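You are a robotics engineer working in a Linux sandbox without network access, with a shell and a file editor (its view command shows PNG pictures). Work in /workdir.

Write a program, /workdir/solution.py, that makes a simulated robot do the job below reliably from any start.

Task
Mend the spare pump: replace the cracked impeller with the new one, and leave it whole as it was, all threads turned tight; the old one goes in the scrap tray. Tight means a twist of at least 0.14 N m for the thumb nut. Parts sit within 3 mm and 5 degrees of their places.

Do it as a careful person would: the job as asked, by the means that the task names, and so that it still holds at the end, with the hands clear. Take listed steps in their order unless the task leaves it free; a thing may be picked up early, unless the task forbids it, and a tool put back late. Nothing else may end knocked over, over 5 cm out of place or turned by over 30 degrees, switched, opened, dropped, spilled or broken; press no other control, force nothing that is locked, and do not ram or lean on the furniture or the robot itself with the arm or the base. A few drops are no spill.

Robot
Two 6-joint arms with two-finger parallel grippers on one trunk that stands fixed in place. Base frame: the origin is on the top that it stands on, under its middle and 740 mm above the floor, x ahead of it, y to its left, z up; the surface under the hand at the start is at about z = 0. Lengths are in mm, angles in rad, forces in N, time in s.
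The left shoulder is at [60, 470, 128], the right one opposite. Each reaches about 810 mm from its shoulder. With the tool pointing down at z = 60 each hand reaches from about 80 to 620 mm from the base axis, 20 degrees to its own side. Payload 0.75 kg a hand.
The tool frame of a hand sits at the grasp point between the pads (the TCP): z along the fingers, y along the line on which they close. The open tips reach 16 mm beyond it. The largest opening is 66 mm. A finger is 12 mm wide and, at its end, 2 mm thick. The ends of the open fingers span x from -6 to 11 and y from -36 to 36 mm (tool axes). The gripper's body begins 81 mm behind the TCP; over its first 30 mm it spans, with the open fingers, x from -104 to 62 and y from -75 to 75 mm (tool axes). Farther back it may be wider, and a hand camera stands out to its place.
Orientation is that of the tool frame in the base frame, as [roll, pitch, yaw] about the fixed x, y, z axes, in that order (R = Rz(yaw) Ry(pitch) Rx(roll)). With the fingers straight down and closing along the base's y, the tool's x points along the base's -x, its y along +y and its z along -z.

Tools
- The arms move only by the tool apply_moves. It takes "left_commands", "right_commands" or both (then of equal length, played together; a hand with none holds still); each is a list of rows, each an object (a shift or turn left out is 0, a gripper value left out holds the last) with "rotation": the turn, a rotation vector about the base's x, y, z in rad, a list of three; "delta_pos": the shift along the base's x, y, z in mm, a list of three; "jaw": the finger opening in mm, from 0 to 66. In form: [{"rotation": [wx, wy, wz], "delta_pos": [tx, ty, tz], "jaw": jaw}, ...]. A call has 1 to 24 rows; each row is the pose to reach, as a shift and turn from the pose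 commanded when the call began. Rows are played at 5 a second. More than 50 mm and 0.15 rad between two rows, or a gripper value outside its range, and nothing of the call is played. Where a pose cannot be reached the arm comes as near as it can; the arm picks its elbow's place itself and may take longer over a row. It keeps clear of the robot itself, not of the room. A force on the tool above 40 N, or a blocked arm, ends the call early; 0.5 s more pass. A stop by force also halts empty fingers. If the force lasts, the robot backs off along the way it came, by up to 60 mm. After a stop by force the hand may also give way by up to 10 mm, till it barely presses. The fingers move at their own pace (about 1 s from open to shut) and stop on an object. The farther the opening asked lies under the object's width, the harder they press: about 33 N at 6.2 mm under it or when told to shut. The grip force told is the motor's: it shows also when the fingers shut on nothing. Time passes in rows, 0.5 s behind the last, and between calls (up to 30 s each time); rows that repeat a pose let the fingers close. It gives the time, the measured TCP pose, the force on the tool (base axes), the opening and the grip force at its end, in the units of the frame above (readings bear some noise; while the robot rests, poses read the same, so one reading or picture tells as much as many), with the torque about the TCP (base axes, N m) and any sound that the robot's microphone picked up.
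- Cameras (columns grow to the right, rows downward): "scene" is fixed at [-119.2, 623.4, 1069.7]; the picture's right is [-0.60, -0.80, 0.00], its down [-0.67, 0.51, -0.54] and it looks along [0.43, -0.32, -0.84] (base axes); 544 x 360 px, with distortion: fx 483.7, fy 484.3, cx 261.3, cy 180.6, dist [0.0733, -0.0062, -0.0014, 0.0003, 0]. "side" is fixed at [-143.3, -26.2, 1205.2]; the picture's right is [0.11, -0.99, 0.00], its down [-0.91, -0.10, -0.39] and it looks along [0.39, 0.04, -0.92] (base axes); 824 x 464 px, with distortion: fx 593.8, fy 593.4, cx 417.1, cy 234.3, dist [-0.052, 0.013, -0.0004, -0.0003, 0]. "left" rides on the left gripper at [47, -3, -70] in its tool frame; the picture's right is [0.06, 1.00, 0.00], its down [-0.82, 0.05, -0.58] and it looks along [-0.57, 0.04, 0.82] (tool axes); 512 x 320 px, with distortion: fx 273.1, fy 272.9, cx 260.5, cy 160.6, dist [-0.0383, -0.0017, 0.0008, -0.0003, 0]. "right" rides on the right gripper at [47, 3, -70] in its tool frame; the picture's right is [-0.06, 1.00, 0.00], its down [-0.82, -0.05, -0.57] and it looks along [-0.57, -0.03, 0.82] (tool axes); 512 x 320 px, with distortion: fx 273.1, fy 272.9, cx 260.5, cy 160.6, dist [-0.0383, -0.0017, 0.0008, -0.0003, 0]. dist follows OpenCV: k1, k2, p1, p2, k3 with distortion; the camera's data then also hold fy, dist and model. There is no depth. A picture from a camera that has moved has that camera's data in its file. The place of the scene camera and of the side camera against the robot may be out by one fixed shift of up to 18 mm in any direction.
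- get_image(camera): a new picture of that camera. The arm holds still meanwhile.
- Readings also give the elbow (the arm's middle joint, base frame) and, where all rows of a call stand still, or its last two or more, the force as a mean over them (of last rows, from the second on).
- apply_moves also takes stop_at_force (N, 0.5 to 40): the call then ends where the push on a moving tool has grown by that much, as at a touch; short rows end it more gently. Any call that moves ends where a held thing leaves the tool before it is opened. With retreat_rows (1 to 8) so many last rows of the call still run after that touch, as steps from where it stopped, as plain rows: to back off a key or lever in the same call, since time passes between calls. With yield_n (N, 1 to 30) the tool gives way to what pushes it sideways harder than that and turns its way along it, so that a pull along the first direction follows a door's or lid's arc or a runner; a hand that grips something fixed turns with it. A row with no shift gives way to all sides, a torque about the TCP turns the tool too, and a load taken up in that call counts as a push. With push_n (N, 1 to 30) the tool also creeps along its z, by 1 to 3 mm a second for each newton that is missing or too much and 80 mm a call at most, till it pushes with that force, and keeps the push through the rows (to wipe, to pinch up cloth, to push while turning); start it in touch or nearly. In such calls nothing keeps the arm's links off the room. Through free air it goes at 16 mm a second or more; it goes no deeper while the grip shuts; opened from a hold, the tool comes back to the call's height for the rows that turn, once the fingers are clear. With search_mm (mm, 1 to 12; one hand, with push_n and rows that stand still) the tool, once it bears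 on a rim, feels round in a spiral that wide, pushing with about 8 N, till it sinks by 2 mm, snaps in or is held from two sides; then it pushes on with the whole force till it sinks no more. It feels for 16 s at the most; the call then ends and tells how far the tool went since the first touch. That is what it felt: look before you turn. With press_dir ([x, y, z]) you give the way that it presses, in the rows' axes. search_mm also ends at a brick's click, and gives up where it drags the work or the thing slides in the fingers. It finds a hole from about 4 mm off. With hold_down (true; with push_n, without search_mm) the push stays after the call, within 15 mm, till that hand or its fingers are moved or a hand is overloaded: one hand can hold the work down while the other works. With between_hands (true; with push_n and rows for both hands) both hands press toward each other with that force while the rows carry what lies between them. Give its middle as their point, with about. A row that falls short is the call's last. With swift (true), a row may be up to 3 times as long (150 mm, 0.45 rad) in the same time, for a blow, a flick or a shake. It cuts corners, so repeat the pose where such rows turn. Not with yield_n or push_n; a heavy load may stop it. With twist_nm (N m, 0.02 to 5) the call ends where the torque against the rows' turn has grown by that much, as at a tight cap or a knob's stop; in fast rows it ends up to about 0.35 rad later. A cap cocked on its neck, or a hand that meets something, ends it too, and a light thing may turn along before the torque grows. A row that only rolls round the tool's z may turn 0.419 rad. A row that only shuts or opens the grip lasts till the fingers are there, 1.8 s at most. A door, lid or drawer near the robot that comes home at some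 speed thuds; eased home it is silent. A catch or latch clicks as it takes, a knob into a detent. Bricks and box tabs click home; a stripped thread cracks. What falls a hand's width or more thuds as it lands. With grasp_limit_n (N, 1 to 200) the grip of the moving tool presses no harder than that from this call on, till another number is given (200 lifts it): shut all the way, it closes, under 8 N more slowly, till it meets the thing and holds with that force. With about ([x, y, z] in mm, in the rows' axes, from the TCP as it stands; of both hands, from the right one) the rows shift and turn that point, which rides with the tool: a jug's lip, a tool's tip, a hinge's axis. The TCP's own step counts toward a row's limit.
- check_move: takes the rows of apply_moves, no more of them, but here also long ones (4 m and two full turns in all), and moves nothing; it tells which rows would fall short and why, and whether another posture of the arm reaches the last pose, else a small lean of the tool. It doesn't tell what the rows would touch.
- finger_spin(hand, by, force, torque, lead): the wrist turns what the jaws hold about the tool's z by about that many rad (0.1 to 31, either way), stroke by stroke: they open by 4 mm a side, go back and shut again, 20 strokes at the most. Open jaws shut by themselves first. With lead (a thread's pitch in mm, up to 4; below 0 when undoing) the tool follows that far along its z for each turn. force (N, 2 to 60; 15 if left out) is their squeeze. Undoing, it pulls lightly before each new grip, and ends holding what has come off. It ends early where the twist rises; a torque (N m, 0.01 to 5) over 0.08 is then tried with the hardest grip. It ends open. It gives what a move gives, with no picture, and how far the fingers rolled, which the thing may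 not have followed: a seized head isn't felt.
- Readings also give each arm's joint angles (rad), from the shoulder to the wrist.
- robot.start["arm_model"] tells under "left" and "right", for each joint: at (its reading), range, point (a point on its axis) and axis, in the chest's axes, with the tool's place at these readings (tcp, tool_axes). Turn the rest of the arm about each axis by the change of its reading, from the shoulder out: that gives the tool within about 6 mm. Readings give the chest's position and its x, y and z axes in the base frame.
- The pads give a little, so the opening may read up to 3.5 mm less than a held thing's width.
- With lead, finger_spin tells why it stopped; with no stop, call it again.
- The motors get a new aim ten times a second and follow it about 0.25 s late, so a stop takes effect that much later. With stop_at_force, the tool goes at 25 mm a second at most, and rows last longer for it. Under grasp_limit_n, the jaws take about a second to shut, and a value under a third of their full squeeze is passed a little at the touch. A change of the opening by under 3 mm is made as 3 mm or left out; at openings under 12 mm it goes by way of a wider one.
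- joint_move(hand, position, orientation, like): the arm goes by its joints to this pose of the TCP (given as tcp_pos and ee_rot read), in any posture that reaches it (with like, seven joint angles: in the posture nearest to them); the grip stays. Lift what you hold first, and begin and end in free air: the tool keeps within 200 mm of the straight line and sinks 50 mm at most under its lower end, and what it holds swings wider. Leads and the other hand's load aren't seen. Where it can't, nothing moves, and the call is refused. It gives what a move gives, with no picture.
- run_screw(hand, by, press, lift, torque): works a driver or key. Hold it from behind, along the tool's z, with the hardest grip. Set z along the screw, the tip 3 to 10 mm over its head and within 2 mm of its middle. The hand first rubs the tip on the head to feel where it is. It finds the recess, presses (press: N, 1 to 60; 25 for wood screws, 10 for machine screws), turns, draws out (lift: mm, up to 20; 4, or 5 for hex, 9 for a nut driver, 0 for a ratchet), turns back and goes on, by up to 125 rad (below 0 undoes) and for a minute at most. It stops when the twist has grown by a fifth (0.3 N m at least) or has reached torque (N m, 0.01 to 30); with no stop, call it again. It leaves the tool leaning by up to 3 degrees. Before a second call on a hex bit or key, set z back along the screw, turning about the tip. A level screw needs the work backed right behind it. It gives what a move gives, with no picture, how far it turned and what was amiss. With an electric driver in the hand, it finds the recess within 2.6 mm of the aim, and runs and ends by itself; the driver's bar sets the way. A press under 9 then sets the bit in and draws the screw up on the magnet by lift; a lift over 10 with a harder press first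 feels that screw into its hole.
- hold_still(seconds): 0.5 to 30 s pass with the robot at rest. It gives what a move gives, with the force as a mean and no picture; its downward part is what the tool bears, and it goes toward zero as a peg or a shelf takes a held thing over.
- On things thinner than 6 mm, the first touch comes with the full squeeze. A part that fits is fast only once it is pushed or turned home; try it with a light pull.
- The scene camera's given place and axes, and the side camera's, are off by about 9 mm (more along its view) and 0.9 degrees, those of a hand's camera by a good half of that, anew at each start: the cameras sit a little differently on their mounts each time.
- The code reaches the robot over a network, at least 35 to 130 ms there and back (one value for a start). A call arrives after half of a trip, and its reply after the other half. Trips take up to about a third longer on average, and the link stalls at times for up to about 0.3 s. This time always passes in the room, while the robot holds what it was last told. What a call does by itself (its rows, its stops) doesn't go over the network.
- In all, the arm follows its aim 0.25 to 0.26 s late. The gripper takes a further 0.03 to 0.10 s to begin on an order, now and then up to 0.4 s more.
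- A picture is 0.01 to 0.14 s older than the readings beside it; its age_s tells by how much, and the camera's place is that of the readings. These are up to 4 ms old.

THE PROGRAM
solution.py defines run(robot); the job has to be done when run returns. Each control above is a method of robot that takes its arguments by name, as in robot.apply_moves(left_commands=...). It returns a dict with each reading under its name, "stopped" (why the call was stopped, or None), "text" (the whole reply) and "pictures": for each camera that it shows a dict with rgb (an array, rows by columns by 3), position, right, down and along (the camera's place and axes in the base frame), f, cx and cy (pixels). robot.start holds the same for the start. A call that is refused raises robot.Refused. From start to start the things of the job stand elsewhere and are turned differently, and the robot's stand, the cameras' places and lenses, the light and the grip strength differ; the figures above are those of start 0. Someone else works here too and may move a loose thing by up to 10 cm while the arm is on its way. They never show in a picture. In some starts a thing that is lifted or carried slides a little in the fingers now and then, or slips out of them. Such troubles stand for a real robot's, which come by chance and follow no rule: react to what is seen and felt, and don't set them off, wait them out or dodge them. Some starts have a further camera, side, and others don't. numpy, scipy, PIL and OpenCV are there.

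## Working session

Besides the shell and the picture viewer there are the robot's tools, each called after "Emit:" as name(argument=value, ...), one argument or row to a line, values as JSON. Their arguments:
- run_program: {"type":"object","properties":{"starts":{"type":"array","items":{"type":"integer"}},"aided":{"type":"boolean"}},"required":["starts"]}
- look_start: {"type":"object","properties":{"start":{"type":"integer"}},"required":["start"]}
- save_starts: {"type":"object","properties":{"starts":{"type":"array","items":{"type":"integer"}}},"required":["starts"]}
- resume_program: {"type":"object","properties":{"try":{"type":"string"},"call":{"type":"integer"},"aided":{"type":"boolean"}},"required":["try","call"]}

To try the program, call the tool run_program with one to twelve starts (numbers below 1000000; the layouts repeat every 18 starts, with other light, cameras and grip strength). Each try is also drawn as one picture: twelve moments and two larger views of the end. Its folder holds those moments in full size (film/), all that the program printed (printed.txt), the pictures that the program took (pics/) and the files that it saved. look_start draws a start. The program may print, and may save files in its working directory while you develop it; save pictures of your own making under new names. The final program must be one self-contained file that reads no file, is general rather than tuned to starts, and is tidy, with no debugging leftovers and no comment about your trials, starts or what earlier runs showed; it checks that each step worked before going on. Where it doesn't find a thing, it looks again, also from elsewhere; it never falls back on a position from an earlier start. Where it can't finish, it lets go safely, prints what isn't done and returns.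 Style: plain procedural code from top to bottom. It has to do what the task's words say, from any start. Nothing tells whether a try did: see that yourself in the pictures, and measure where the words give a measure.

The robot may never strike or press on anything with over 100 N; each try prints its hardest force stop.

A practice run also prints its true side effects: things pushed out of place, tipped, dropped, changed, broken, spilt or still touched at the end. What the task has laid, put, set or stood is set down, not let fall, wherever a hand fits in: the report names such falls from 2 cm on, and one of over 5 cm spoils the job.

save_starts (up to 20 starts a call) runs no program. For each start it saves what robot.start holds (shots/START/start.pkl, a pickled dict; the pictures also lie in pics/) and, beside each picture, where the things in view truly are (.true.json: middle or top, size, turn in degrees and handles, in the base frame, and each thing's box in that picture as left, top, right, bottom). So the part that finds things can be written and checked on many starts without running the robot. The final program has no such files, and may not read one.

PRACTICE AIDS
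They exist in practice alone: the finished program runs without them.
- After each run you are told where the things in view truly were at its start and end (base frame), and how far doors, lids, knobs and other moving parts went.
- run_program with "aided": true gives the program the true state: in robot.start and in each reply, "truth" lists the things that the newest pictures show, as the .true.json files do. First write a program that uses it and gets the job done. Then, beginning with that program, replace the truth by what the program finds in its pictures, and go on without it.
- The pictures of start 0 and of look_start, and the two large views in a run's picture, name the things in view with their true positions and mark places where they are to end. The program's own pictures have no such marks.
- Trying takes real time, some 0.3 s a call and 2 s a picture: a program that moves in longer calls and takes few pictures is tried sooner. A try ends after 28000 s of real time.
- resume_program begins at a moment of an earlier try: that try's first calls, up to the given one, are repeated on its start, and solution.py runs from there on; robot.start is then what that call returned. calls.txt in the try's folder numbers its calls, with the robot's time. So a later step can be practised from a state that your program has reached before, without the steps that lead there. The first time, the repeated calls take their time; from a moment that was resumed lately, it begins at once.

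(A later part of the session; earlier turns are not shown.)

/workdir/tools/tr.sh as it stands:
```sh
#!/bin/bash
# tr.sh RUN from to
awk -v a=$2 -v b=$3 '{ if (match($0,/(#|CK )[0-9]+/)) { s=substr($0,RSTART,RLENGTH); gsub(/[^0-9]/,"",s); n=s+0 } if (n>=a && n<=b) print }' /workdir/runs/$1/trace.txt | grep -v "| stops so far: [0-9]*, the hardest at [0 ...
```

```bash
cd /workdir && tools/tr.sh 036_start9 0 400 170 | head -70
```

```text
CK 63 == find_again first nut first nut
SLIP first nut at [325.41 117.16 44.73] rel [133.29 76.12]
Traceback (most recent call last):
 File "solution.py", line 1510, in see_through
 if step(name):
 ~~~~^^^^^^
 File "solution.py", line 1661, in <lambda>
 see_through(lambda n:(_ for _ in ()).throw(Slipped()) if S.held else True,'first nut')
 ~~~~~~~~~~~~~~~~~~~~~^^^^^^^^^^^
 File "solution.py", line 1661, in <genexpr>
 see_through(lambda n:(_ for _ in ()).throw(Slipped()) if S.held else True,'first nut')
<run_path>.Slipped

During handling of the above exception, another exception occurred:

Traceback (most recent call last):
 File "solution.py", line 1618, in run
 try: f(robot)
 ~^^^^^^^
 File "solution.py", line 1661, in run
 see_through(lambda n:(_ for _ in ()).throw(Slipped()) if S.held else True,'first nut')
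 ~~~~~~~~~~~^^^^^^^^^^^^^^^^^^^^^^^^^^^^^^^^^^^^^^^^^^^^^^^^^^^^^^^^^^^^^^^^^^^^^^^^^^^
 File "solution.py", line 1513, in see_through
 find_again(name)
 ~~~~~~~~~~^^^^^^
 File "solution.py", line 1628, in g
 r=f(*a,**k)
 File "solution.py", line 1478, in find_again
 back_off(name)
 ~~~~~~~~^^^^^^
 File "solution.py", line 969, in back_off
 slacken()
 ~~~~~~~^^
 File "solution.py", line 564, in slacken
 play([2 * S.joints + S.sag - S.aim])
 ~~~~^^^^^^^^^^^^^^^^^^^^^^^^^^^^^^^^
 File "solution.py", line 486, in play
 stopped = command(rows, **options)
 File "solution.py", line 472, in command
 raise Slipped(f"the {S.held} slipped out of the fingers")
<run_path>.Slipped: the first nut slipped out of the fingers
```

```bash
cd /workdir && ls && wc -l src/*.py && cat build.sh
```

```text
__pycache__
build.sh
pics
runs
shots
solution.py
src
src_v1
start0
tools
view
   98 src/10_head.py
  181 src/20_vision.py
  103 src/30_shapes.py
  212 src/40_arm.py
  203 src/50_calib.py
  117 src/60_table.py
  648 src/70_steps.py
   59 src/dev.py
   35 src/x0.py
    3 src/x1.py
    8 src/x2.py
 1667 total
#!/bin/bash
# usage: build.sh [experiment file]
cd /workdir
if [ -z "$1" ]; then cat src/[0-9]*.py > solution.py; else cat src/[0-9]*.py src/dev.py src/x0.py $1 > solution.py; fi
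cat src/[0-9]*.py > tools/lib.py
python3 -m py_compile solution.py
```

```bash
cd /workdir && cat src/10_head.py src/20_vision.py src/30_shapes.py
```

```text
"""Replace the pump's impeller with the left hand, guided by its camera.

Lengths are in mm and angles in rad. Poses are 4x4 matrices in the base frame.
The frame of each part has its origin on the part's axis, at its underside.
"""
from types import SimpleNamespace

import cv2
import numpy as np
from numpy.linalg import inv, norm
from scipy import ndimage
from scipy.optimize import least_squares
from scipy.spatial.transform import Rotation

# The pump, in its own frame: origin on the table under the shaft, outlet toward -x.
DECK = 83.0
STUD_ANGLES = np.radians([0.0, 115.0, -115.0])
STUD_CIRCLE = 48.0
STUD_TOP = 132.5
NUT_SEAT = 123.7
OVER_ALL = 168.0
PITCH = 0.8
THREAD = 4.9
TIGHT = 0.21

# The hand.
DOWN = np.diag([-1.0, 1.0, -1.0])
TIP = 16.0
JOINTS = [0, 1, 3, 4, 5, 6]
SHAKE = np.array([8.0, 0.0, 0.0, 8.0, 0.0, 25.0]) / 1000
SAG = np.array([0.0, -5.0, -7.0, 0.0, 0.0, 0.0]) / 1000
# Boxes round the fingers, camera, rail and bracket: height over the TCP, back, front, half width.
HAND_BOXES = [(-TIP, -11, 6, 24), (0, -16, 13, 33), (15, -21, 20, 40), (30, -26, 26, 47), (54, -63, 0, 18),
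              (66, -24, 24, 76), (81, -35, 108, 24), (140, -35, 35, 35)]

# How far the fingers may slant at the table with the camera, or with the bracket, on the low side.
SLANTS = (0.78, -0.63)

S = SimpleNamespace()


class Failed(Exception):
    """A step did not work and cannot be put right."""


class Slipped(Failed):
    """The held part has left the fingers."""


# ---------------------------------------------------------------- geometry

def frame(rotation=np.eye(3), origin=(0, 0, 0)):
    pose = np.eye(4)
    pose[:3, :3] = rotation
    pose[:3, 3] = origin
    return pose


def shift(x=0.0, y=0.0, z=0.0):
    return frame(origin=(x, y, z))


def turn(vector):
    return Rotation.from_rotvec(vector).as_matrix()


def spin(angle):
    return frame(turn([0, 0, angle]))


def rotvec(matrix):
    return Rotation.from_matrix(matrix[:3, :3]).as_rotvec()


def nudge(six):
    return frame(turn(six[:3]), six[3:])


def apply(pose, points):
    return np.asarray(points, float) @ pose[:3, :3].T + pose[:3, 3]


def heading(pose):
    return np.arctan2(pose[1, 0], pose[0, 0])


def wrap(angle, period=2 * np.pi):
    return (angle + period / 2) % period - period / 2


def hand_down(position, yaw):
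    """The tool pointing straight down, its camera looking toward the direction yaw."""
    return frame(turn([0, 0, yaw]) @ DOWN, position)


def hand_yaw(pose):
    return np.arctan2(-pose[0, 1], pose[1, 1])


# ---------------------------------------------------------------- pictures

# Columns: brightness, red against blue ("warm"), green against both.
CHANNELS = np.array([[1 / 3, 1, -0.5], [1 / 3, 0, 1], [1 / 3, -1, -0.5]], np.float32)


def project(view, points):
    """Pixels of points that are given in the camera's frame."""
    depth = np.maximum(points[..., 2], 1.0)
    x, y = points[..., 0] / depth, points[..., 1] / depth
    k1, k2, p1, p2 = view.dist[:4]
    r2 = np.minimum(x * x + y * y, 2.0)
    k = 1 + k1 * r2 + k2 * r2 * r2
    u = x * k + 2 * p1 * x * y + p2 * (r2 + 2 * x * x)
    v = y * k + p1 * (r2 + 2 * y * y) + 2 * p2 * x * y
    return np.stack([u, v], -1) * view.focal + view.centre


def pixels(view, points):
    return project(view, apply(inv(view.pose), points))


def sample(image, uv, outside=None):
    """Values of an image at an array of pixels of any shape."""
    flat = uv.reshape(-1, 2).astype(np.float32)
    grid = np.resize(flat, (len(flat) // 1024 + 1, 1024, 2))
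    border = cv2.BORDER_REPLICATE if outside is None else cv2.BORDER_CONSTANT
    values = cv2.remap(image, grid, None, cv2.INTER_LINEAR, borderMode=border, borderValue=outside or 0)
    return values.reshape((-1,) + image.shape[2:])[:len(flat)].reshape(uv.shape[:-1] + image.shape[2:])


def make_view(picture):
    """A picture, also in the three CHANNELS, with its camera."""
    rgb = cv2.GaussianBlur(picture["rgb"].astype(np.float32), (0, 0), 0.6) + 25
    axes = np.array([picture["right"], picture["down"], picture["along"]]).T
    return SimpleNamespace(
        rgb=rgb, colour=np.log(rgb) @ CHANNELS,
        pose=frame(turn(rotvec(axes)), picture["position"]),
        focal=np.array([picture["f"], picture.get("fy", picture["f"])]),
        centre=np.array([picture["cx"], picture["cy"]]),
        dist=np.array(picture.get("dist", np.zeros(5)), float),
        blind=np.pad(np.zeros(np.array(rgb.shape[:2]) - 6, np.float32), 3, constant_values=1))


# ---------------------------------------------------------------- fitting shapes to pictures
# A shape is a list of items (kind, pose, sizes...). "drum" and "block" are solids that hide
# what lies behind them; the other kinds are edges that should show in a picture.

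def placed(shape, pose):
    return [(item[0], pose @ item[1]) + item[2:] for item in shape]


def solids(shape):
    return [item for item in shape if item[0] in ("drum", "block")]


def hidden(points, eye, shape):
    """Which of the points the solids of a shape hide from the eye."""
    out = np.zeros(len(points), bool)
    for kind, pose, *size in solids(shape):
        local = inv(pose)
        start = apply(local, eye)
        ray = apply(local, points) - start
        length = norm(ray, axis=1)
        ray = ray / length[:, None] + 1e-9
        if kind == "drum":
            radius, bottom, top = size
            a = ray[:, 0] ** 2 + ray[:, 1] ** 2
            b = ray[:, :2] @ start[:2]
            root = np.sqrt(np.maximum(b * b - a * (start[:2] @ start[:2] - (radius - 0.15) ** 2), 0))
            ends = (np.array([[bottom + 0.1], [top - 0.1]]) - start[2]) / ray[:, 2]
            enter = np.maximum((-b - root) / a, ends.min(0))
            leave = np.minimum((-b + root) / a, ends.max(0))
        else:
            ends = (np.array([np.add(size[0], 0.1), np.add(size[1], -0.1)])[:, None] - start) / ray
            enter, leave = ends.min(0).max(1), ends.max(0).min(1)
        out |= (leave > np.maximum(enter, 0)) & (enter < length - 0.6)
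    return out


def outline(shape, eye):
    """Points along the edges of a shape as seen from the eye, and the edges' directions there."""
    points, directions = [np.zeros((0, 3))], [np.zeros((0, 3))]
    for kind, pose, *size in shape:
        if kind in ("drum", "block"):
            continue
        x, y, _ = apply(inv(pose), eye)
        steps = (np.arange(size[-1]) + 0.5) / size[-1]
        if kind == "line":
            start, end = np.array(size[:2], float)
            along = start + steps[:, None] * (end - start)
            way = np.tile((end - start) / norm(end - start), (len(steps), 1))
        elif kind == "sides":
            radius, bottom, top = size[:3]
            if np.hypot(x, y) < 1.3 * radius:
                continue
            angle = np.repeat(np.arctan2(y, x) + np.array([1, -1]) * np.arccos(radius / np.hypot(x, y)), len(steps))
            along = np.c_[radius * np.cos(angle), radius * np.sin(angle), np.tile(bottom + steps * (top - bottom), 2)]
            way = np.tile([0.0, 0.0, 1.0], (len(angle), 1))
        else:
            radius, height = size[:2]
            angle = 2 * np.pi * steps
            near = x * np.cos(angle) + y * np.sin(angle) > radius
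            angle = angle[{"ring": near | ~near, "near": near, "far": ~near}[kind]]
            along = np.c_[radius * np.cos(angle), radius * np.sin(angle), np.full(len(angle), height)]
            way = np.c_[-np.sin(angle), np.cos(angle), np.zeros(len(angle))]
        points.append(apply(pose, along))
        directions.append(way @ pose[:3, :3].T)
    return np.vstack(points), np.vstack(directions)


def edges_in_view(view, shape, pose, others=()):
    """The edge points of a shape that the camera can see, their pixels and their normals."""
    to_camera = inv(view.pose) @ pose
    eye = inv(to_camera)[:3, 3]
    points, directions = outline(shape, eye)
    uv = project(view, apply(to_camera, points))
    along = project(view, apply(to_camera, points + 0.1 * directions)) - uv
    normal = along[:, ::-1] * [1, -1] / (norm(along, axis=1)[:, None] + 1e-9)
    seen = sample(view.blind, uv, 1) < 0.1
    seen[seen] = ~hidden(points[seen], eye, list(shape) + placed(others, inv(pose)))
    return points[seen], uv[seen], normal[seen]


def edge_offsets(view, uv, normal, reach):
    """For each point, how far along its normal the picture has steps in colour (inf: none)."""
    steps = np.arange(-reach - 1.5, reach + 1.51, 0.5)
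    line = uv[:, None] + normal[:, None] * steps[:, None]
    aside = (normal[:, ::-1] * [1, -1])[:, None]
    profile = np.mean([sample(view.rgb, line + k * aside) for k in (-1, 0, 1)], 0)
    profile = profile / profile.mean(1)[:, None] @ CHANNELS
    slope = norm(profile[:, 4:] - profile[:, :-4], axis=2) / 2
    before, here, after = slope[:, :-2], slope[:, 1:-1], slope[:, 2:]
    peak = (here >= before) & (here > after) & (here > 0.03) & (here > 0.3 * slope.max(1)[:, None])
    offset = steps[3:-3] + 0.25 * (before - after) / np.minimum(before - 2 * here + after, -1e-9)
    return np.where(peak, offset, np.inf)


def slide_onto_edges(view, shape, pose, reach, others=()):
    """The pose shifted across the view to where the shape's outline meets the most contrast."""
    points, uv, normal = edges_in_view(view, shape, pose, others)
    if len(points) < 10:
        return pose
    keep = slice(None, None, len(points) // 200 + 1)
    grid = np.linspace(-reach, reach, 2 * int(reach / 1.5) + 1)
    moves = np.stack(np.meshgrid(grid, grid), -1).reshape(-1, 2)
    at, across = uv[keep, None] + moves, 1.5 * normal[keep, None]
    smooth = cv2.GaussianBlur(view.colour, (0, 0), 1.0)
    contrast = norm(sample(smooth, at + across) - sample(smooth, at - across), axis=2)
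    best = moves[(np.minimum(contrast, 0.3) * (1 - sample(view.blind, at, 1))).mean(0).argmax()]
    depth = np.median(apply(inv(view.pose) @ pose, points)[:, 2])
    return shift(*view.pose[:3, :2] @ (best * depth / view.focal)) @ pose


def fit_shape(view, shape, pose, slack, others=(), reaches=(6, 4, 3, 2), prior=None):
    """Fit a shape's pose to the picture's edges, held to the prior by the six slacks.

    Returns the pose and the share of the shape's visible edges that the picture shows.
    """
    prior = pose if prior is None else prior
    stiffness = 1 / np.square(slack)
    to_camera = inv(view.pose)
    for reach in reaches:
        points, uv, normal = edges_in_view(view, shape, pose, others)
        if len(points) < 12:
            return pose, 0.0
        offsets = edge_offsets(view, uv, normal, reach)
        for _ in range(4):
            now = project(view, apply(to_camera @ pose, points))
            gaps = offsets - ((now - uv) * normal).sum(1)[:, None]
            gap = np.clip(gaps[np.arange(len(gaps)), np.abs(gaps).argmin(1)], -99, 99)
            weight = (np.abs(gap) < reach) / (1 + (3 * gap / reach) ** 2)
            slope = np.stack([((project(view, apply(to_camera @ pose @ nudge(e), points)) - now) * normal).sum(1)
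                              for e in np.eye(6) * 1e-4], 1) / 1e-4
            off = inv(prior) @ pose
            pull = stiffness * np.r_[rotvec(off), off[:3, 3]]
            pose = pose @ nudge(np.linalg.solve(slope.T @ (slope * weight[:, None]) + np.diag(stiffness),
                                                slope.T @ (weight * gap) - pull))
    return pose, float(np.mean(np.abs(gap) < 1.0))


# ---------------------------------------------------------------- the shapes of the things

def stud_pose(index, height=0.0):
    return spin(STUD_ANGLES[index]) @ shift(STUD_CIRCLE, 0, height)


def stand_shape():
    here = frame()
    shape = [("drum", here, 57.5, 75, DECK), ("block", here, (-50, -30, 17), (30, 30, 72)),
             ("far", here, 57.5, DECK, 100), ("near", here, 57.5, 75, 100),
             ("ring", here, 34.07, DECK, 60), ("ring", here, 31.3, DECK, 60)]
    for index in range(3):
        stud = stud_pose(index)
        shape += [("drum", stud, 2.3, DECK, 132), ("sides", stud, 2.34, 86, 120, 10), ("near", stud, 2.34, DECK, 8),
                  ("sides", stud, 2.5, 125, 131, 3), ("far", stud, 2.5, 131.8, 8)]
    for quarter in range(4):
        side = spin(quarter * np.pi / 2)
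        shape += [("line", side, (74.6, -73, 17), (74.6, 73, 17), 24),
                  ("ring", side @ shift(61.7, 61.7), 4.2, 19.5, 12)]
    return shape


def housing_shape():
    here = frame()
    outlet = frame(turn([0, -np.pi / 2, 0]), (0, 0, 17))
    shape = [("drum", here, 35, 0, 39.3), ("drum", here, 12.1, 39, 67.8), ("drum", outlet, 11, 0, 63),
             ("ring", here, 35, 38.8, 60), ("near", here, 35, 0, 60), ("sides", here, 35, 3, 37, 8),
             ("ring", here, 9.3, 67.8, 24), ("sides", outlet, 10.6, 38, 54, 6)]
    for index in range(3):
        boss = stud_pose(index)
        shape += [("drum", boss, 7.82, 0, 40.1), ("block", boss, (-16, -3, 0), (-4, 3, 38)),
                  ("sides", boss, 7.82, 3, 38, 8), ("near", boss, 7.82, 0, 16), ("far", boss, 7.82, 40.1, 20),
                  ("ring", boss, 3.6, 40.1, 10)]
    return shape


def nut_shape():
    here = frame()
    return [("drum", here, 10.33, 6.6, 15.2), ("drum", here, 6.7, 0, 7),
            ("far", here, 10.33, 15, 48), ("near", here, 10.33, 6.6, 48), ("sides", here, 10.33, 7.3, 14.3, 4),
            ("ring", here, 2.6, 16, 16)]


def cap_shape():
    here = frame()
    return [("drum", here, 7.58, 0, 10.5), ("far", here, 7.58, 10, 56), ("near", here, 7.58, 0, 56),
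            ("sides", here, 7.58, 1, 9.5, 6)]


def fallen_shape(drums, holes):
    """A round part as seen from any side: drums (radius, bottom, top) and holes (radius, height)."""
    here = frame()
    shape = [("ring", here, radius, height, 16) for radius, height in holes]
    for radius, bottom, top in drums:
        shape += [("drum", here, radius, bottom, top), ("sides", here, radius, bottom + 1, top - 1, 8),
                  ("ring", here, radius, bottom, 40), ("ring", here, radius, top, 40)]
    return shape


def impeller_shape():
    here = frame()
    shape = [("drum", here, 25, 0, 3), ("far", here, 25, 3, 60), ("near", here, 25, 0.8, 60),
             ("drum", here, 8.4, 0, 21.5), ("ring", here, 8.4, 21.5, 30), ("sides", here, 8.4, 13, 20, 4)]
    for quarter in range(4):
        vane = spin(quarter * np.pi / 2)
        shape += [("block", vane, (8, -1.17, 1), (25, 1.17, 12.7)), ("line", vane, (3, -2.4, 22), (3, 2.4, 22), 4)]
        shape += [("line", vane, (10, side, 12.7), (24, side, 12.7), 6) for side in (-1.17, 1.17)]
    return shape


# For each part: its seat on the pump, its size and symmetry; the TCP's height over its underside in the grip, its
# width there and the opening to come with; how far over its seat it meets its stud or shaft, how far over it
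# a light push leaves it, and the pushes that take it home. The small parts may come to lie at one of their tilts
# (angle, height of the point that is meant for the pads).
IMPELLER = dict(shape=impeller_shape(), seat=shift(z=85), radius=25, height=22, symmetry=4,
                grip=30, width=15.3, jaw=30, entry=28.5, rest=17.5, pushes=(22, 26, 30), tilts=[])
CAP = dict(shape=cap_shape(), seat=shift(z=107.6), radius=8, height=12, symmetry=60,
           grip=17.5, width=13.7, jaw=28, entry=5.9, rest=1.5, pushes=(16, 22, 28),
           fallen=fallen_shape([(7.58, 0, 10.3)], [(3.5, 0)]), middle=6, tilts=[(np.pi / 2, 7.6), (np.pi, 6)])
HOUSING = dict(shape=housing_shape(), seat=shift(z=DECK), radius=62, height=68, symmetry=1,
               grip=63, width=22.7, jaw=38, entry=49.5, rest=1.5, pushes=(8, 12), tilts=[])
NUT = dict(shape=nut_shape(), radius=11, height=16, symmetry=60,
           grip=22, width=19.4, jaw=31, entry=8.8, rest=THREAD, pushes=(10,),
           fallen=fallen_shape([(10.33, 6.6, 15.2), (6.7, 0, 6.7)], [(2.6, 0), (2.6, 16)]), middle=11,
           tilts=[(1.07, 11.2), (np.pi / 2, 10.3), (np.pi, 5)])
NUTS = ["first nut", "second nut", "third nut"]
PARTS = {name: SimpleNamespace(**values) for name, values in [
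    ("old impeller", IMPELLER), ("new impeller", IMPELLER), ("cap", CAP), ("housing", HOUSING),
    *[(name, dict(NUT, seat=stud_pose(index, NUT_SEAT))) for index, name in enumerate(NUTS)]]}
STAND = stand_shape()


def pump_shape(without=None):
    """The stand with the parts that are on it now."""
    return STAND + [item for name, pose in S.fitted.items() if name != without for item in placed(PARTS[name].shape, pose)]


def finger_corners(opening, side):
    """Corners of a finger's outline from the hand camera: outer edge, tip and far edge."""
    corners = np.array([(15.1, 15.4, -15), (9.1, 1.6, TIP), (9.1, 0, TIP), (-0.8, -0.1, TIP), (-12, 3, -15)])
    return (corners + [0, opening / 2, 0]) * [1, side, 1]
```

```bash
cd /workdir && cat src/40_arm.py src/50_calib.py
```

```text
# ---------------------------------------------------------------- the arm

def arm(joints):
    """The tool's pose at these joint angles, and its Jacobian (turn first, then shift)."""
    pose, axes, points = shift(*S.chest), [], []
    for angle, index in zip(joints, JOINTS):
        axis = np.array(S.model["axis"][index]) / norm(S.model["axis"][index])
        point = np.array(S.model["point"][index])
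        axes.append(pose[:3, :3] @ axis)
        points.append(apply(pose, point))
        rotation = turn(axis * (angle - S.model["at"][index]))
        pose = pose @ frame(rotation, point - rotation @ point)
    pose = pose @ frame(turn(rotvec(np.array(S.model["tool_axes"]).T)), S.model["tcp"])
    return pose, np.vstack([np.transpose(axes), np.cross(axes, pose[:3, 3] - np.array(points)).T])


def difference(goal, pose):
    return np.r_[rotvec(goal[:3, :3] @ pose[:3, :3].T), goal[:3, 3] - pose[:3, 3]]


def true_pose(joints):
    """Where the tool really is at these joint readings."""
    return S.correction @ arm(joints + S.offsets)[0]


def hand():
    return true_pose(S.joints)


def outward(point):
    """The direction from the shoulder to a point: the hand's yaw with the wrist in mid range."""
    return np.arctan2(point[1] - S.shoulder[1], point[0] - S.shoulder[0])


def hand_at(position, twist):
    """The tool pointing down, with the wrist turned by the twist from mid range."""
    return hand_down(position, outward(position) + twist)


def slanted(pose, slant):
    """An upright pose of the hand, swung about its pads so that the fingers slant away from the camera."""
    pads = shift(2.5, 0, 10)
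    return pose @ shift(z=10) @ frame(turn([0, -slant, 0])) @ inv(pads) if slant else pose


def twist_of(pose):
    return wrap(hand_yaw(pose) - outward(pose[:3, 3]))


def joints_for(goal, near=None):
    """The joint readings that put the tool at the goal, or None where it is out of reach."""
    goal = inv(S.correction) @ goal
    if near is None:
        near = np.array([-outward(goal[:3, 3]), 0.1, 1.7, 0, 1.35, twist_of(goal)])
    joints = near + S.offsets
    for _ in range(25):
        pose, jacobian = arm(joints)
        error = difference(goal, pose)
        if norm(error * [200, 200, 200, 1, 1, 1]) < 0.01:
            joints = joints - S.offsets
            joints[5] = wrap(joints[5])
            return joints if np.all(joints > S.limits[:, 0]) and np.all(joints < S.limits[:, 1]) else None
        step = np.linalg.solve(jacobian, error)
        joints = joints + step * min(1, 0.4 / np.abs(step).max())
    return None


def joints_at(goal):
    joints = joints_for(goal)
    if joints is None:
        raise Failed("a pose is out of the arm's reach")
    return joints


def read(reply):
    """Take in the readings of a reply."""
    S.reply = reply
    S.joints = np.array(reply["left_joint angles"])[JOINTS]
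    S.opening = reply["left_opening"]
    return reply


def command(rows, **options):
    """Play rows on the left hand. Returns why they were stopped, or None."""
    stopped = read(S.robot.apply_moves(left_commands=rows, **options))["stopped"]
    if stopped or "push_n" in options:
        S.aim = S.joints
    if S.held and S.opening < S.width - 4:
        raise Slipped(f"the {S.held} slipped out of the fingers")
    return stopped


def play(path, jaw=None, **options):
    """Move through a list of joint angles: the motors' aim changes by as much as the readings are to."""
    lead = S.aim - S.joints
    for first in range(0, len(path), 20):
        aims = [joints + lead for joints in path[first:first + 20]]
        steps = [difference(arm(aim)[0], arm(S.aim)[0]) for aim in aims]
        rows = [{"rotation": step[:3].tolist(), "delta_pos": step[3:].tolist()} for step in steps]
        if jaw is not None:
            rows[0]["jaw"] = jaw
        S.aim = aims[-1]
        stopped = command(rows, **options)
        if stopped:
            return stopped
    return None


def move(goal, step=30.0, jaw=None, **options):
    """Move the tool in a straight line. Returns why it was stopped, or None."""
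    start, end = hand(), joints_at(goal)
    count = int(max(norm(goal[:3, 3] - start[:3, 3]) / step, np.abs(end - S.joints).max() / 0.08)) + 1
    path = []
    for part in np.arange(1, count + 1) / count:
        joints = S.joints + part * (end - S.joints)
        pose = true_pose(joints)
        pose[:3, 3] = start[:3, 3] + part * (goal[:3, 3] - start[:3, 3])
        on_line = joints_for(pose, joints)
        path.append(joints if on_line is None else on_line)
    return play(path, jaw, **options)


def go(goal, step=30.0, jaw=None):
    """Move through free air to within a few millimetres of a pose."""
    for _ in range(3):
        if move(goal, step, jaw):
            raise Failed("the arm met something on its way")
        error = difference(goal, hand())
        if norm(error[3:]) < 8 and norm(error[:3]) < 0.04:
            return
    raise Failed("the arm does not get where it is sent")


def line_up(goal, depth=TIP, within=0.6):
    """Bring the point this deep along the fingers over its goal.

    Each try ends with the same short way down, so the joints' friction always pulls the same way.
    """
    target = joints_at(goal)
    away = joint_step(9) + SHAKE
    for attempt in range(9):
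        aim = S.joints + (target - S.joints) * (1 if attempt < 2 else 0.7)
        if play([aim + away * part for part in (1, 1, 0.6, 0.3, 0.1, 0)]):
            raise Failed("the arm met something on its way")
        error = difference(goal @ shift(z=depth), hand() @ shift(z=depth))
        if norm(error[3:5]) < within + 0.08 * attempt and abs(error[5]) < 2.5 and norm(error[:3]) < 0.012:
            break


def joint_step(rise):
    """The change of the joints that raises the tool by so much."""
    return np.linalg.solve(arm(S.joints + S.offsets)[1], [0, 0, 0, 0, 0, rise])


def climb(rise, step=10.0, **options):
    """Move straight up, or down if the rise is negative."""
    return move(shift(z=rise) @ hand(), step, **options)


def lower_to(height):
    """Creep down to a height of the tool. Returns whether it got there without a touch."""
    for _ in range(6):
        left = hand()[2, 3] - height
        if left < 0.7:
            return True
        if climb(-max(left - 1.5, 0.7 * left, 1.0), 4, stop_at_force=10):
            break
    return hand()[2, 3] - height < 2


def roll(angle, rest=None, **options):
    """Turn the wrist clockwise from above. Given a pose, the other joints are aimed to come to rest there."""
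    change = np.zeros(6) if rest is None else joints_at(rest) + S.sag - S.aim
    change[5] = -angle
    count = int(abs(angle) / 0.4) + 1
    return play([S.joints + change * k / count for k in range(1, count + 1)], **options)


def slacken():
    """Take the push off: aim the motors so that the hand would rest where it is."""
    play([2 * S.joints + S.sag - S.aim])


def set_jaw(opening):
    command([{"jaw": opening}] * 3)
    return S.opening


def held_shape():
    return placed(PARTS[S.held].shape, hand() @ S.grip) if S.held else []


def look():
    """A picture from the hand camera, with its calibrated pose and the fingers blanked out."""
    view = make_view(S.robot.get_image(camera="left")["pictures"]["left"])
    view.joints, view.opening, view.held = S.joints, S.opening, held_shape()
    return aim_view(view) if S.mount is not None else view


def aim_view(view):
    view.pose = true_pose(view.joints) @ S.mount
    fingers = np.zeros(view.blind.shape, np.uint8)
    for side in (-1, 1):
        corners = project(view, apply(inv(S.mount), finger_corners(view.opening, side)))
        outer = corners[1] + 20 * (corners[0] - corners[1])
        inner = corners[3] + 20 * (corners[4] - corners[3])
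        cv2.fillPoly(fingers, [np.round([outer, *corners[1:4], inner]).astype(np.int32)], 1)
    view.fingers = fingers
    view.blind = np.maximum(view.blind, cv2.dilate(fingers, np.ones((7, 7), np.uint8)))
    return view


# ---------------------------------------------------------------- calibration

def calibrate_mount(views, stated):
    """Where the camera sits on the hand, from the outline of the fingers in its pictures."""
    def finger_edges(view, mount):
        points, normals = [], []
        for side in (-1, 1):
            corners = finger_corners(view.opening, side)
            for start, end, count in zip(corners, corners[1:], (24, 1, 8, 24)):
                points.append(start + (np.arange(count)[:, None] + 1) / (count + 1) * (end - start))
                way = np.diff(project(view, apply(inv(mount), [start, end])), axis=0)[0]
                normals.append(np.tile(side * np.array([-way[1], way[0]]) / norm(way), (count, 1)))
        return apply(inv(mount), np.vstack(points)), np.vstack(normals)

    across = np.arange(-12, 12.1, 1.0)
    moves = np.stack(np.meshgrid(across, across, 2 * across), -1).reshape(-1, 3)
    score = 0
    for view in views:
        points, normals = finger_edges(view, stated)
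        uv = project(view, points - moves[:, None])
        bright = cv2.GaussianBlur(view.colour[..., 0], (0, 0), 1.5)
        score = score + np.clip(sample(bright, uv + 2 * normals) - sample(bright, uv - 2 * normals), -0.5, 0.5).mean(1)
    six = np.r_[0, 0, 0, moves[score.argmax()]]
    for reach in (6, 3, 2):
        seen = []
        for view in views:
            points, normals = finger_edges(view, stated @ nudge(six))
            steps = np.arange(-reach - 1, reach + 1.01, 0.25)
            line = project(view, points)[:, None] + normals[:, None] * steps[:, None]
            profile = np.exp(sample(view.colour[..., 0], line))
            rise = profile[:, 8:] - profile[:, :-8]
            edge = line[np.arange(len(line)), rise.argmax(1) + 4]
            seen.append((view, edge, normals, (rise.max(1) > 15) & (sample(view.blind, edge, 1) < 0.1)))

        def gaps(six):
            mount = stated @ nudge(six)
            return np.concatenate([six[:3] / 0.01] + [
                ((project(view, finger_edges(view, mount)[0]) - edge) * normals).sum(1)[good]
                for view, edge, normals, good in seen])

        fit = least_squares(gaps, six, loss="cauchy", f_scale=reach / 4, x_scale=[0.01] * 3 + [1] * 3)
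        six = fit.x
    if np.mean(np.abs(fit.fun) < 1) < 0.7:
        raise Failed("the hand camera does not show the fingers clearly")
    return stated @ nudge(six)


def calibrate_arm():
    """Fit the joints' offsets and the pump's place to all sightings of the pump so far."""
    def gaps(values):
        pump = shift(*values[6:8]) @ spin(values[8])
        out = [values[:6] / [0.02, 0.02, 0.02, 0.06, 0.06, 0.06]]
        for joints, camera in S.sightings:
            error = difference(pump @ camera @ shift(z=100), arm(joints + values[:6])[0] @ S.mount @ shift(z=100))
            out.append(error / ([0.004] * 3 + [0.8] * 3))
        return np.concatenate(out)

    fit = least_squares(gaps, np.r_[S.offsets, S.pump[:2, 3], heading(S.pump)], loss="soft_l1",
                        x_scale=[0.01] * 6 + [1, 1, 0.01])
    S.offsets, S.pump, S.correction = fit.x[:6], shift(*fit.x[6:8]) @ spin(fit.x[8]), frame()
    return fit.fun[6:].reshape(-1, 6)


def fit_pump(view, pose, turn_slack, shift_slack, reach, others=()):
    """Fit the pump to a picture; the slacks are taken about a point at the housing's top."""
    pivot = shift(z=120)
    shape = placed(pump_shape(), inv(pivot))
    start = slide_onto_edges(view, shape, pose @ pivot, reach, others)
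    reaches = (10, 8, 6, 4, 3, 2) if reach > 15 else (5, 3, 2)
    found, share = fit_shape(view, shape, start, [turn_slack] * 3 + [shift_slack] * 3, others, reaches, pose @ pivot)
    return found @ inv(pivot), share


def rings(radii, heights, count=24):
    angle = np.arange(count) * 2 * np.pi / count
    return np.array([(r * np.cos(a), r * np.sin(a), z) for r in radii for z in heights for a in angle])


def pump_candidates(view):
    """Places where a picture has a white body on a dark disc amid wood, with scores, the best first."""
    bright, warm = view.colour[..., 0], view.colour[..., 1]
    wood_bright, wood_warm = np.median(view.colour[(warm > 0.45) & (warm < 1.0)], 0)[:2]
    plain = np.clip((wood_warm - warm - 0.05) / 0.25, 0, 1)
    light = np.clip((bright - wood_bright + 0.65) / 0.3, 0, 1)
    maps = [(plain * light).astype(np.float32), (plain * (1 - light)).astype(np.float32), (1 - plain).astype(np.float32)]
    surfaces = [np.vstack([rings((20, 30), (123,)), rings((36,), (95, 110))]),
                np.vstack([rings((44, 52), (84,)), rings((58,), (79,))]), rings((78, 95), (18,))]
    scored = []
    for x in np.arange(0, 600, 80.0):
        for y in np.arange(-400, 700, 80.0):
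            patch = np.stack(np.meshgrid(x + np.arange(0, 80, 4.0), y + np.arange(0, 80, 4.0), [0.0]), -1).reshape(-1, 3)
            score = 1
            for image, points in zip(maps, surfaces):
                points = points[~hidden(points, view.pose[:3, 3] - patch.mean(0), pump_shape())]
                uv = pixels(view, patch[:, None] + points)
                clear = 1 - sample(view.blind, uv, 1)
                score = score * (sample(image, uv) * clear).sum(1) / np.maximum(clear.sum(1), 0.7 * len(points) + 1)
            scored.append((score.max(), patch[score.argmax()]))
    best = []
    for score, place in sorted(scored, key=lambda entry: -entry[0]):
        if score > 0.2 and all(norm(place - other) > 60 for _, other in best):
            best.append((score, place))
    return best[:3]


def recognise_pump(view):
    """The pump's pose in a picture whose camera pose is known only roughly, or None."""
    best, best_share = None, 0.62
    for _, place in pump_candidates(view):
        sight = place + [0, 0, 110] - view.pose[:3, 3]
        trials = [shift(*(place + sight / norm(sight) * along)) @ spin(yaw)
                  for along in (0, -18, 18) for yaw in np.arange(0, 2 * np.pi, np.pi / 12)]
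        rough = [fit_shape(view, placed(pump_shape(), shift(z=-110)), pose @ shift(z=110), [0.1] * 3 + [20] * 3,
                           reaches=(10, 6, 3)) for pose in trials]
        for pose, _ in sorted(rough, key=lambda trial: -trial[1])[:4]:
            pose, share = fit_pump(view, pose @ shift(z=-110), 0.1, 20, 16)
            if share > best_share and pose[2, 2] > 0.97 and abs(apply(pose, [0, 0, 110])[2] - 110) < 45:
                best, best_share = pose, share
        if best is not None:
            break
    return best


def viewpoint(target, yaw, height):
    """A pose of the hand from which the target shows just ahead of the fingertips."""
    back = 0.36 * (height + 70 - target[2]) - 47
    return hand_down([target[0] - back * np.cos(yaw), target[1] - back * np.sin(yaw), height], yaw)


def find_pump(start):
    """Find the pump with the fixed cameras, then with the hand's, and calibrate on it."""
    stated = inv(hand()) @ make_view(start["pictures"]["left"]).pose
    fixed = [make_view(start["pictures"][name]) for name in ("side", "scene") if name in start["pictures"]]
    guesses = [guess for view in fixed for guess in pump_candidates(view)]
    places = [place for _, place in sorted(guesses, key=lambda guess: -guess[0])[:2]]
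    places += [np.array([x, y, 0.0]) for x in (200, 330) for y in (130, 280, -20)]
    high = max(hand()[2, 3], 310)
    for place in places:
        goal = viewpoint(place + [0, 0, 100], outward(place) + 0.6, high)
        if joints_for(goal) is None or norm(goal[:2, 3]) < 150:
            continue
        go(goal)
        if S.mount is None:
            set_jaw(30)
            narrow = look()
            set_jaw(66)
            S.mount = calibrate_mount([make_finger_view(start), narrow, look()], stated)
        view = look()
        pose = recognise_pump(view)
        if pose is not None:
            break
    else:
        raise Failed("the pump was not found")
    S.pump = shift(*apply(pose, [0, 0, 110])[:2]) @ spin(heading(pose))
    S.sightings = [(view.joints, inv(pose) @ view.pose)]
    calibrate_arm()
    views = [view]
    for turn_by, height in ((1.5, 290), (2.6, 240), (0.0, 210), (-1.2, 290), (-2.5, 240)):
        centre = apply(S.pump, [0, 0, 100])
        go(viewpoint(centre, outward(centre) + turn_by, height))
        views.append(look())
        pose, share = fit_pump(views[-1], S.pump, 0.03, 8, 24)
        if share > 0.62:
            S.sightings.append((S.joints, inv(pose) @ views[-1].pose))
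            calibrate_arm()
    if len(S.sightings) < 4:
        raise Failed("the pump does not show clearly enough to calibrate on")
    return [aim_view(view) for view in views]


def make_finger_view(start):
    view = make_view(start["pictures"]["left"])
    view.opening = start["left_opening"]
    return view


def sight_pump():
    """Look at the pump and correct the hand's pose by it. Returns the picture."""
    view = look()
    for reach in (6, 20):
        pose, share = fit_pump(view, S.pump, 0.004, 2.0, reach, held_shape())
        if share > 0.55:
            S.correction = S.at_pump = S.pump @ inv(pose) @ S.correction
            return aim_view(view)
    raise Failed("the pump does not show where it was")


def begin(robot):
    """Set up the state, and take the right hand out of the way."""
    start = robot.start
    S.robot, S.model, S.chest = robot, start["arm_model"]["left"], start["chest position"]
    S.shoulder = np.array(S.model["point"][0][:2])
    S.limits = np.array(S.model["range"])[JOINTS] + [0.1, -0.1]
    S.offsets, S.correction, S.at_pump, S.mount, S.held = np.zeros(6), frame(), frame(), None, None
    S.seats, S.places, S.fallen, S.tray, S.idle = {name: item.seat for name, item in PARTS.items()}, {}, set(), None, []
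    S.fitted = {name: seat for name, seat in S.seats.items() if name != "new impeller"}
    read(start)
    S.sag, S.aim = SAG, S.joints + SAG
    away = np.array([260, -470, 325]) - start["right_tcp_pos"]
    if away[1] < -50:
        read(robot.apply_moves(right_commands=[{"delta_pos": (away * k / 16).tolist()} for k in range(1, 17)]))
```

```bash
cd /workdir && cat src/60_table.py
```

```text
# ---------------------------------------------------------------- the table

TWISTS = np.linspace(-2.7, 2.7, 13)
CELL = 4.0
TABLE = np.stack(np.meshgrid(np.arange(-120, 640, CELL), np.arange(-400, 720, CELL), 0, indexing="ij"), -1)[:, :, 0]


def from_above(views, height=0.0):
    """Brightness, warmth and green of a level plane, as the median of the views (nan: not seen)."""
    points = (TABLE + [0, 0, height]).reshape(-1, 3)
    layers = []
    for view in views:
        uv = pixels(view, points)
        unseen = sample(view.blind, uv, 1) > 0.1
        unseen[~unseen] = hidden(points[~unseen], view.pose[:3, 3], placed(pump_shape(), S.pump) + view.held)
        layers.append(np.ma.array(sample(view.colour, uv), mask=np.tile(unseen[:, None], 3)))
    return np.ma.median(np.ma.stack(layers), 0).filled(np.nan).T.reshape((3,) + TABLE.shape[:2])


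def survey(views):
    """Map the bare wood, and the tall things as posts (x, y, radius, height)."""
    bright, warm, green = from_above(views)
    typical = (warm > 0.45) & (green > 0)
    light, warmer = bright > np.median(bright[typical]) - 0.55, warm - np.median(warm[typical])
    pale = light & (warmer < -0.32) & (TABLE[..., 0] > 150) & (norm(TABLE - S.pump[:3, 3], axis=2) > 85)
    blobs = ndimage.label(ndimage.binary_opening(pale, iterations=1))[0]
    pale = np.maximum.accumulate((blobs > 0) & (np.bincount(blobs.ravel())[blobs] > 300))
    wood = ndimage.median_filter(light & (warmer > -0.42) & (green > -0.05) & ~pale, 3)
    S.room = CELL * ndimage.distance_transform_edt(np.pad(wood, 1))[1:-1, 1:-1]
    # The leaflet stands on its front edge and leans back, away from the robot.
    foot = TABLE[pale & ~ndimage.binary_erosion(pale)][::2]
    S.posts = [(x + 0.5 * height - 20, y, 0, height) for x, y, _ in foot for height in (40, 110, 190, 270)]
    S.posts += [(0, 0, 46, 110), (0, 0, 18, 600), (*S.shoulder, 105, 40), (*S.shoulder, 65, 200)]


def posts(without=None):
    """Everything that stands on the table."""
    pump = [(0, 0, 58, DECK), (0, 0, 36, 152 if "housing" in S.fitted else 90)]
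    pump += [(x, y, 34, 18) for x in (-48, 0, 48) for y in (-48, 0, 48)]
    pump += [(*stud_pose(index)[:2, 3], 11 if "housing" in S.fitted else 3, 140) for index in range(3)]
    loose = [(*pose[:2, 3], PARTS[name].radius, PARTS[name].height) for name, pose in S.places.items() if name != without]
    tray = [(*apply(S.tray, [x, y, 0])[:2], 28, 28) for x in (-42, 0, 42) for y in (-27, 27) if S.tray is not None]
    return np.array(S.posts + [(*apply(S.pump, [x, y, 0])[:2], r, h) for x, y, r, h in pump] + loose + tray)


def clearance(position, twist, around, slant=0.0):
    """How far the hand, pointing down or slanting, stays from the posts around it."""
    ahead, aside = ((around[:, :2] - position[:2]) @ turn([0, 0, outward(position) + twist])[:2, :2]).T
    least = 200.0
    for rise, back, front, half in HAND_BOXES:
        side = np.array([(x, z) for x in (back, front) for z in (rise, rise + 50)]) @ turn([0, 0, -slant])[:2, :2]
        out = np.array([np.maximum(side[:, 0].min() - ahead, ahead - side[:, 0].max()), np.abs(aside) - half])
        gaps = norm(np.maximum(out, 0), axis=0) + np.minimum(out.max(0), 0) - around[:, 2]
        least = np.min(gaps[around[:, 3] > position[2] + side[:, 1].min() - 4], initial=least)
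    return least


def best_twist(position, twists, around, slant=0.0):
    """The twist with the most room for the hand there and on the way from the pump, and that room."""
    way = np.linspace([*position[:2], 185], [*S.pump[:2, 3], 185], 5)
    rooms = [min(25, *[clearance(point, twist, around) for point in (position, *way)]) for twist in twists]
    for index, twist in enumerate(twists if slant else []):
        poses = [shift(z=rise) @ slanted(hand_at(position, twist), slant) for rise in (-10, 60)]
        fits = all(joints_for(pose) is not None for pose in poses)
        rooms[index] = min(rooms[index], clearance(position, twist, around, slant) if fits else -99)
    best = np.argmax(rooms - 1.5 * np.abs(np.array(twists) - twist_of(hand())))
    return twists[best], rooms[best]


def free_spot(name, slant=0.0):
    """A pose of the hand for setting a part down on bare wood, near the pump and clear of everything."""
    item, around = PARTS[name], posts(name)
    for margin, back, band in ((15, 0, 150), (12, -60, 170), (5, -70, 195)):
        spots = TABLE[::3, ::3][S.room[::3, ::3] > item.radius + margin]
        spots = spots[np.abs(norm(spots[:, :2] - S.shoulder, axis=1) - 360) < band]
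        spots = spots[(spots[:, 0] > back) & (spots[:, 1] < 480)]
        gaps = (norm(spots[:, None, :2] - around[:, :2], axis=2) - around[:, 2]).min(1) - item.radius
        worth = np.minimum(gaps, 50 if name == "housing" else 42) - 0.2 * norm(spots - S.pump[:3, 3], axis=1)
        for index in np.argsort(-worth):
            position = spots[index] + [0, 0, item.grip]
            if gaps[index] > margin:
                twist, room = best_twist(position, TWISTS, around, slant)
                if room > margin + 3:
                    return hand_at(position, twist)
    raise Failed(f"there is no free place for the {name}")


def patches(colour, inside, least):
    """Places where a colour (+1; other colours -1, not seen 0) fills an outline and ends there, the best first."""
    rim = ndimage.binary_dilation(inside, iterations=5) & ~ndimage.binary_dilation(inside, iterations=2)
    score = sum(sign * cv2.filter2D(colour.astype(np.float32), -1, mask / mask.sum(), borderType=cv2.BORDER_CONSTANT)
                for sign, mask in ((0.5, inside), (-0.5, rim)))
    peaks = (score == ndimage.maximum_filter(score, 9)) & (score > least)
    return sorted(zip(score[peaks], map(tuple, TABLE[peaks])), reverse=True)


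def tray_in(views):
    """The pose of the red tray, or None."""
    green = from_above(views, 22)[2]
    red = np.nan_to_num(np.clip((-0.07 - green) / 0.05, -1, 1))
    x, y = np.mgrid[-26:27, -26:27] * CELL
    found = []
    for yaw in np.arange(0, np.pi, np.pi / 18):
        inside = (np.abs(x * np.cos(yaw) + y * np.sin(yaw)) < 65) & (np.abs(y * np.cos(yaw) - x * np.sin(yaw)) < 50)
        found += [(score, place, yaw) for score, place in patches(red, inside, 0.65)]
    if not found:
        return None
    _, place, yaw = max(found)
    return shift(*place) @ spin(yaw)


def blue_patches(views):
    warm = from_above(views, 8)[1]
    disc = np.hypot(*np.mgrid[-12:13, -12:13] * CELL) < 24
    return [place for _, place in patches(np.nan_to_num(np.clip((-0.05 - warm) / 0.1, -1, 1)), disc, 0.55)]
```

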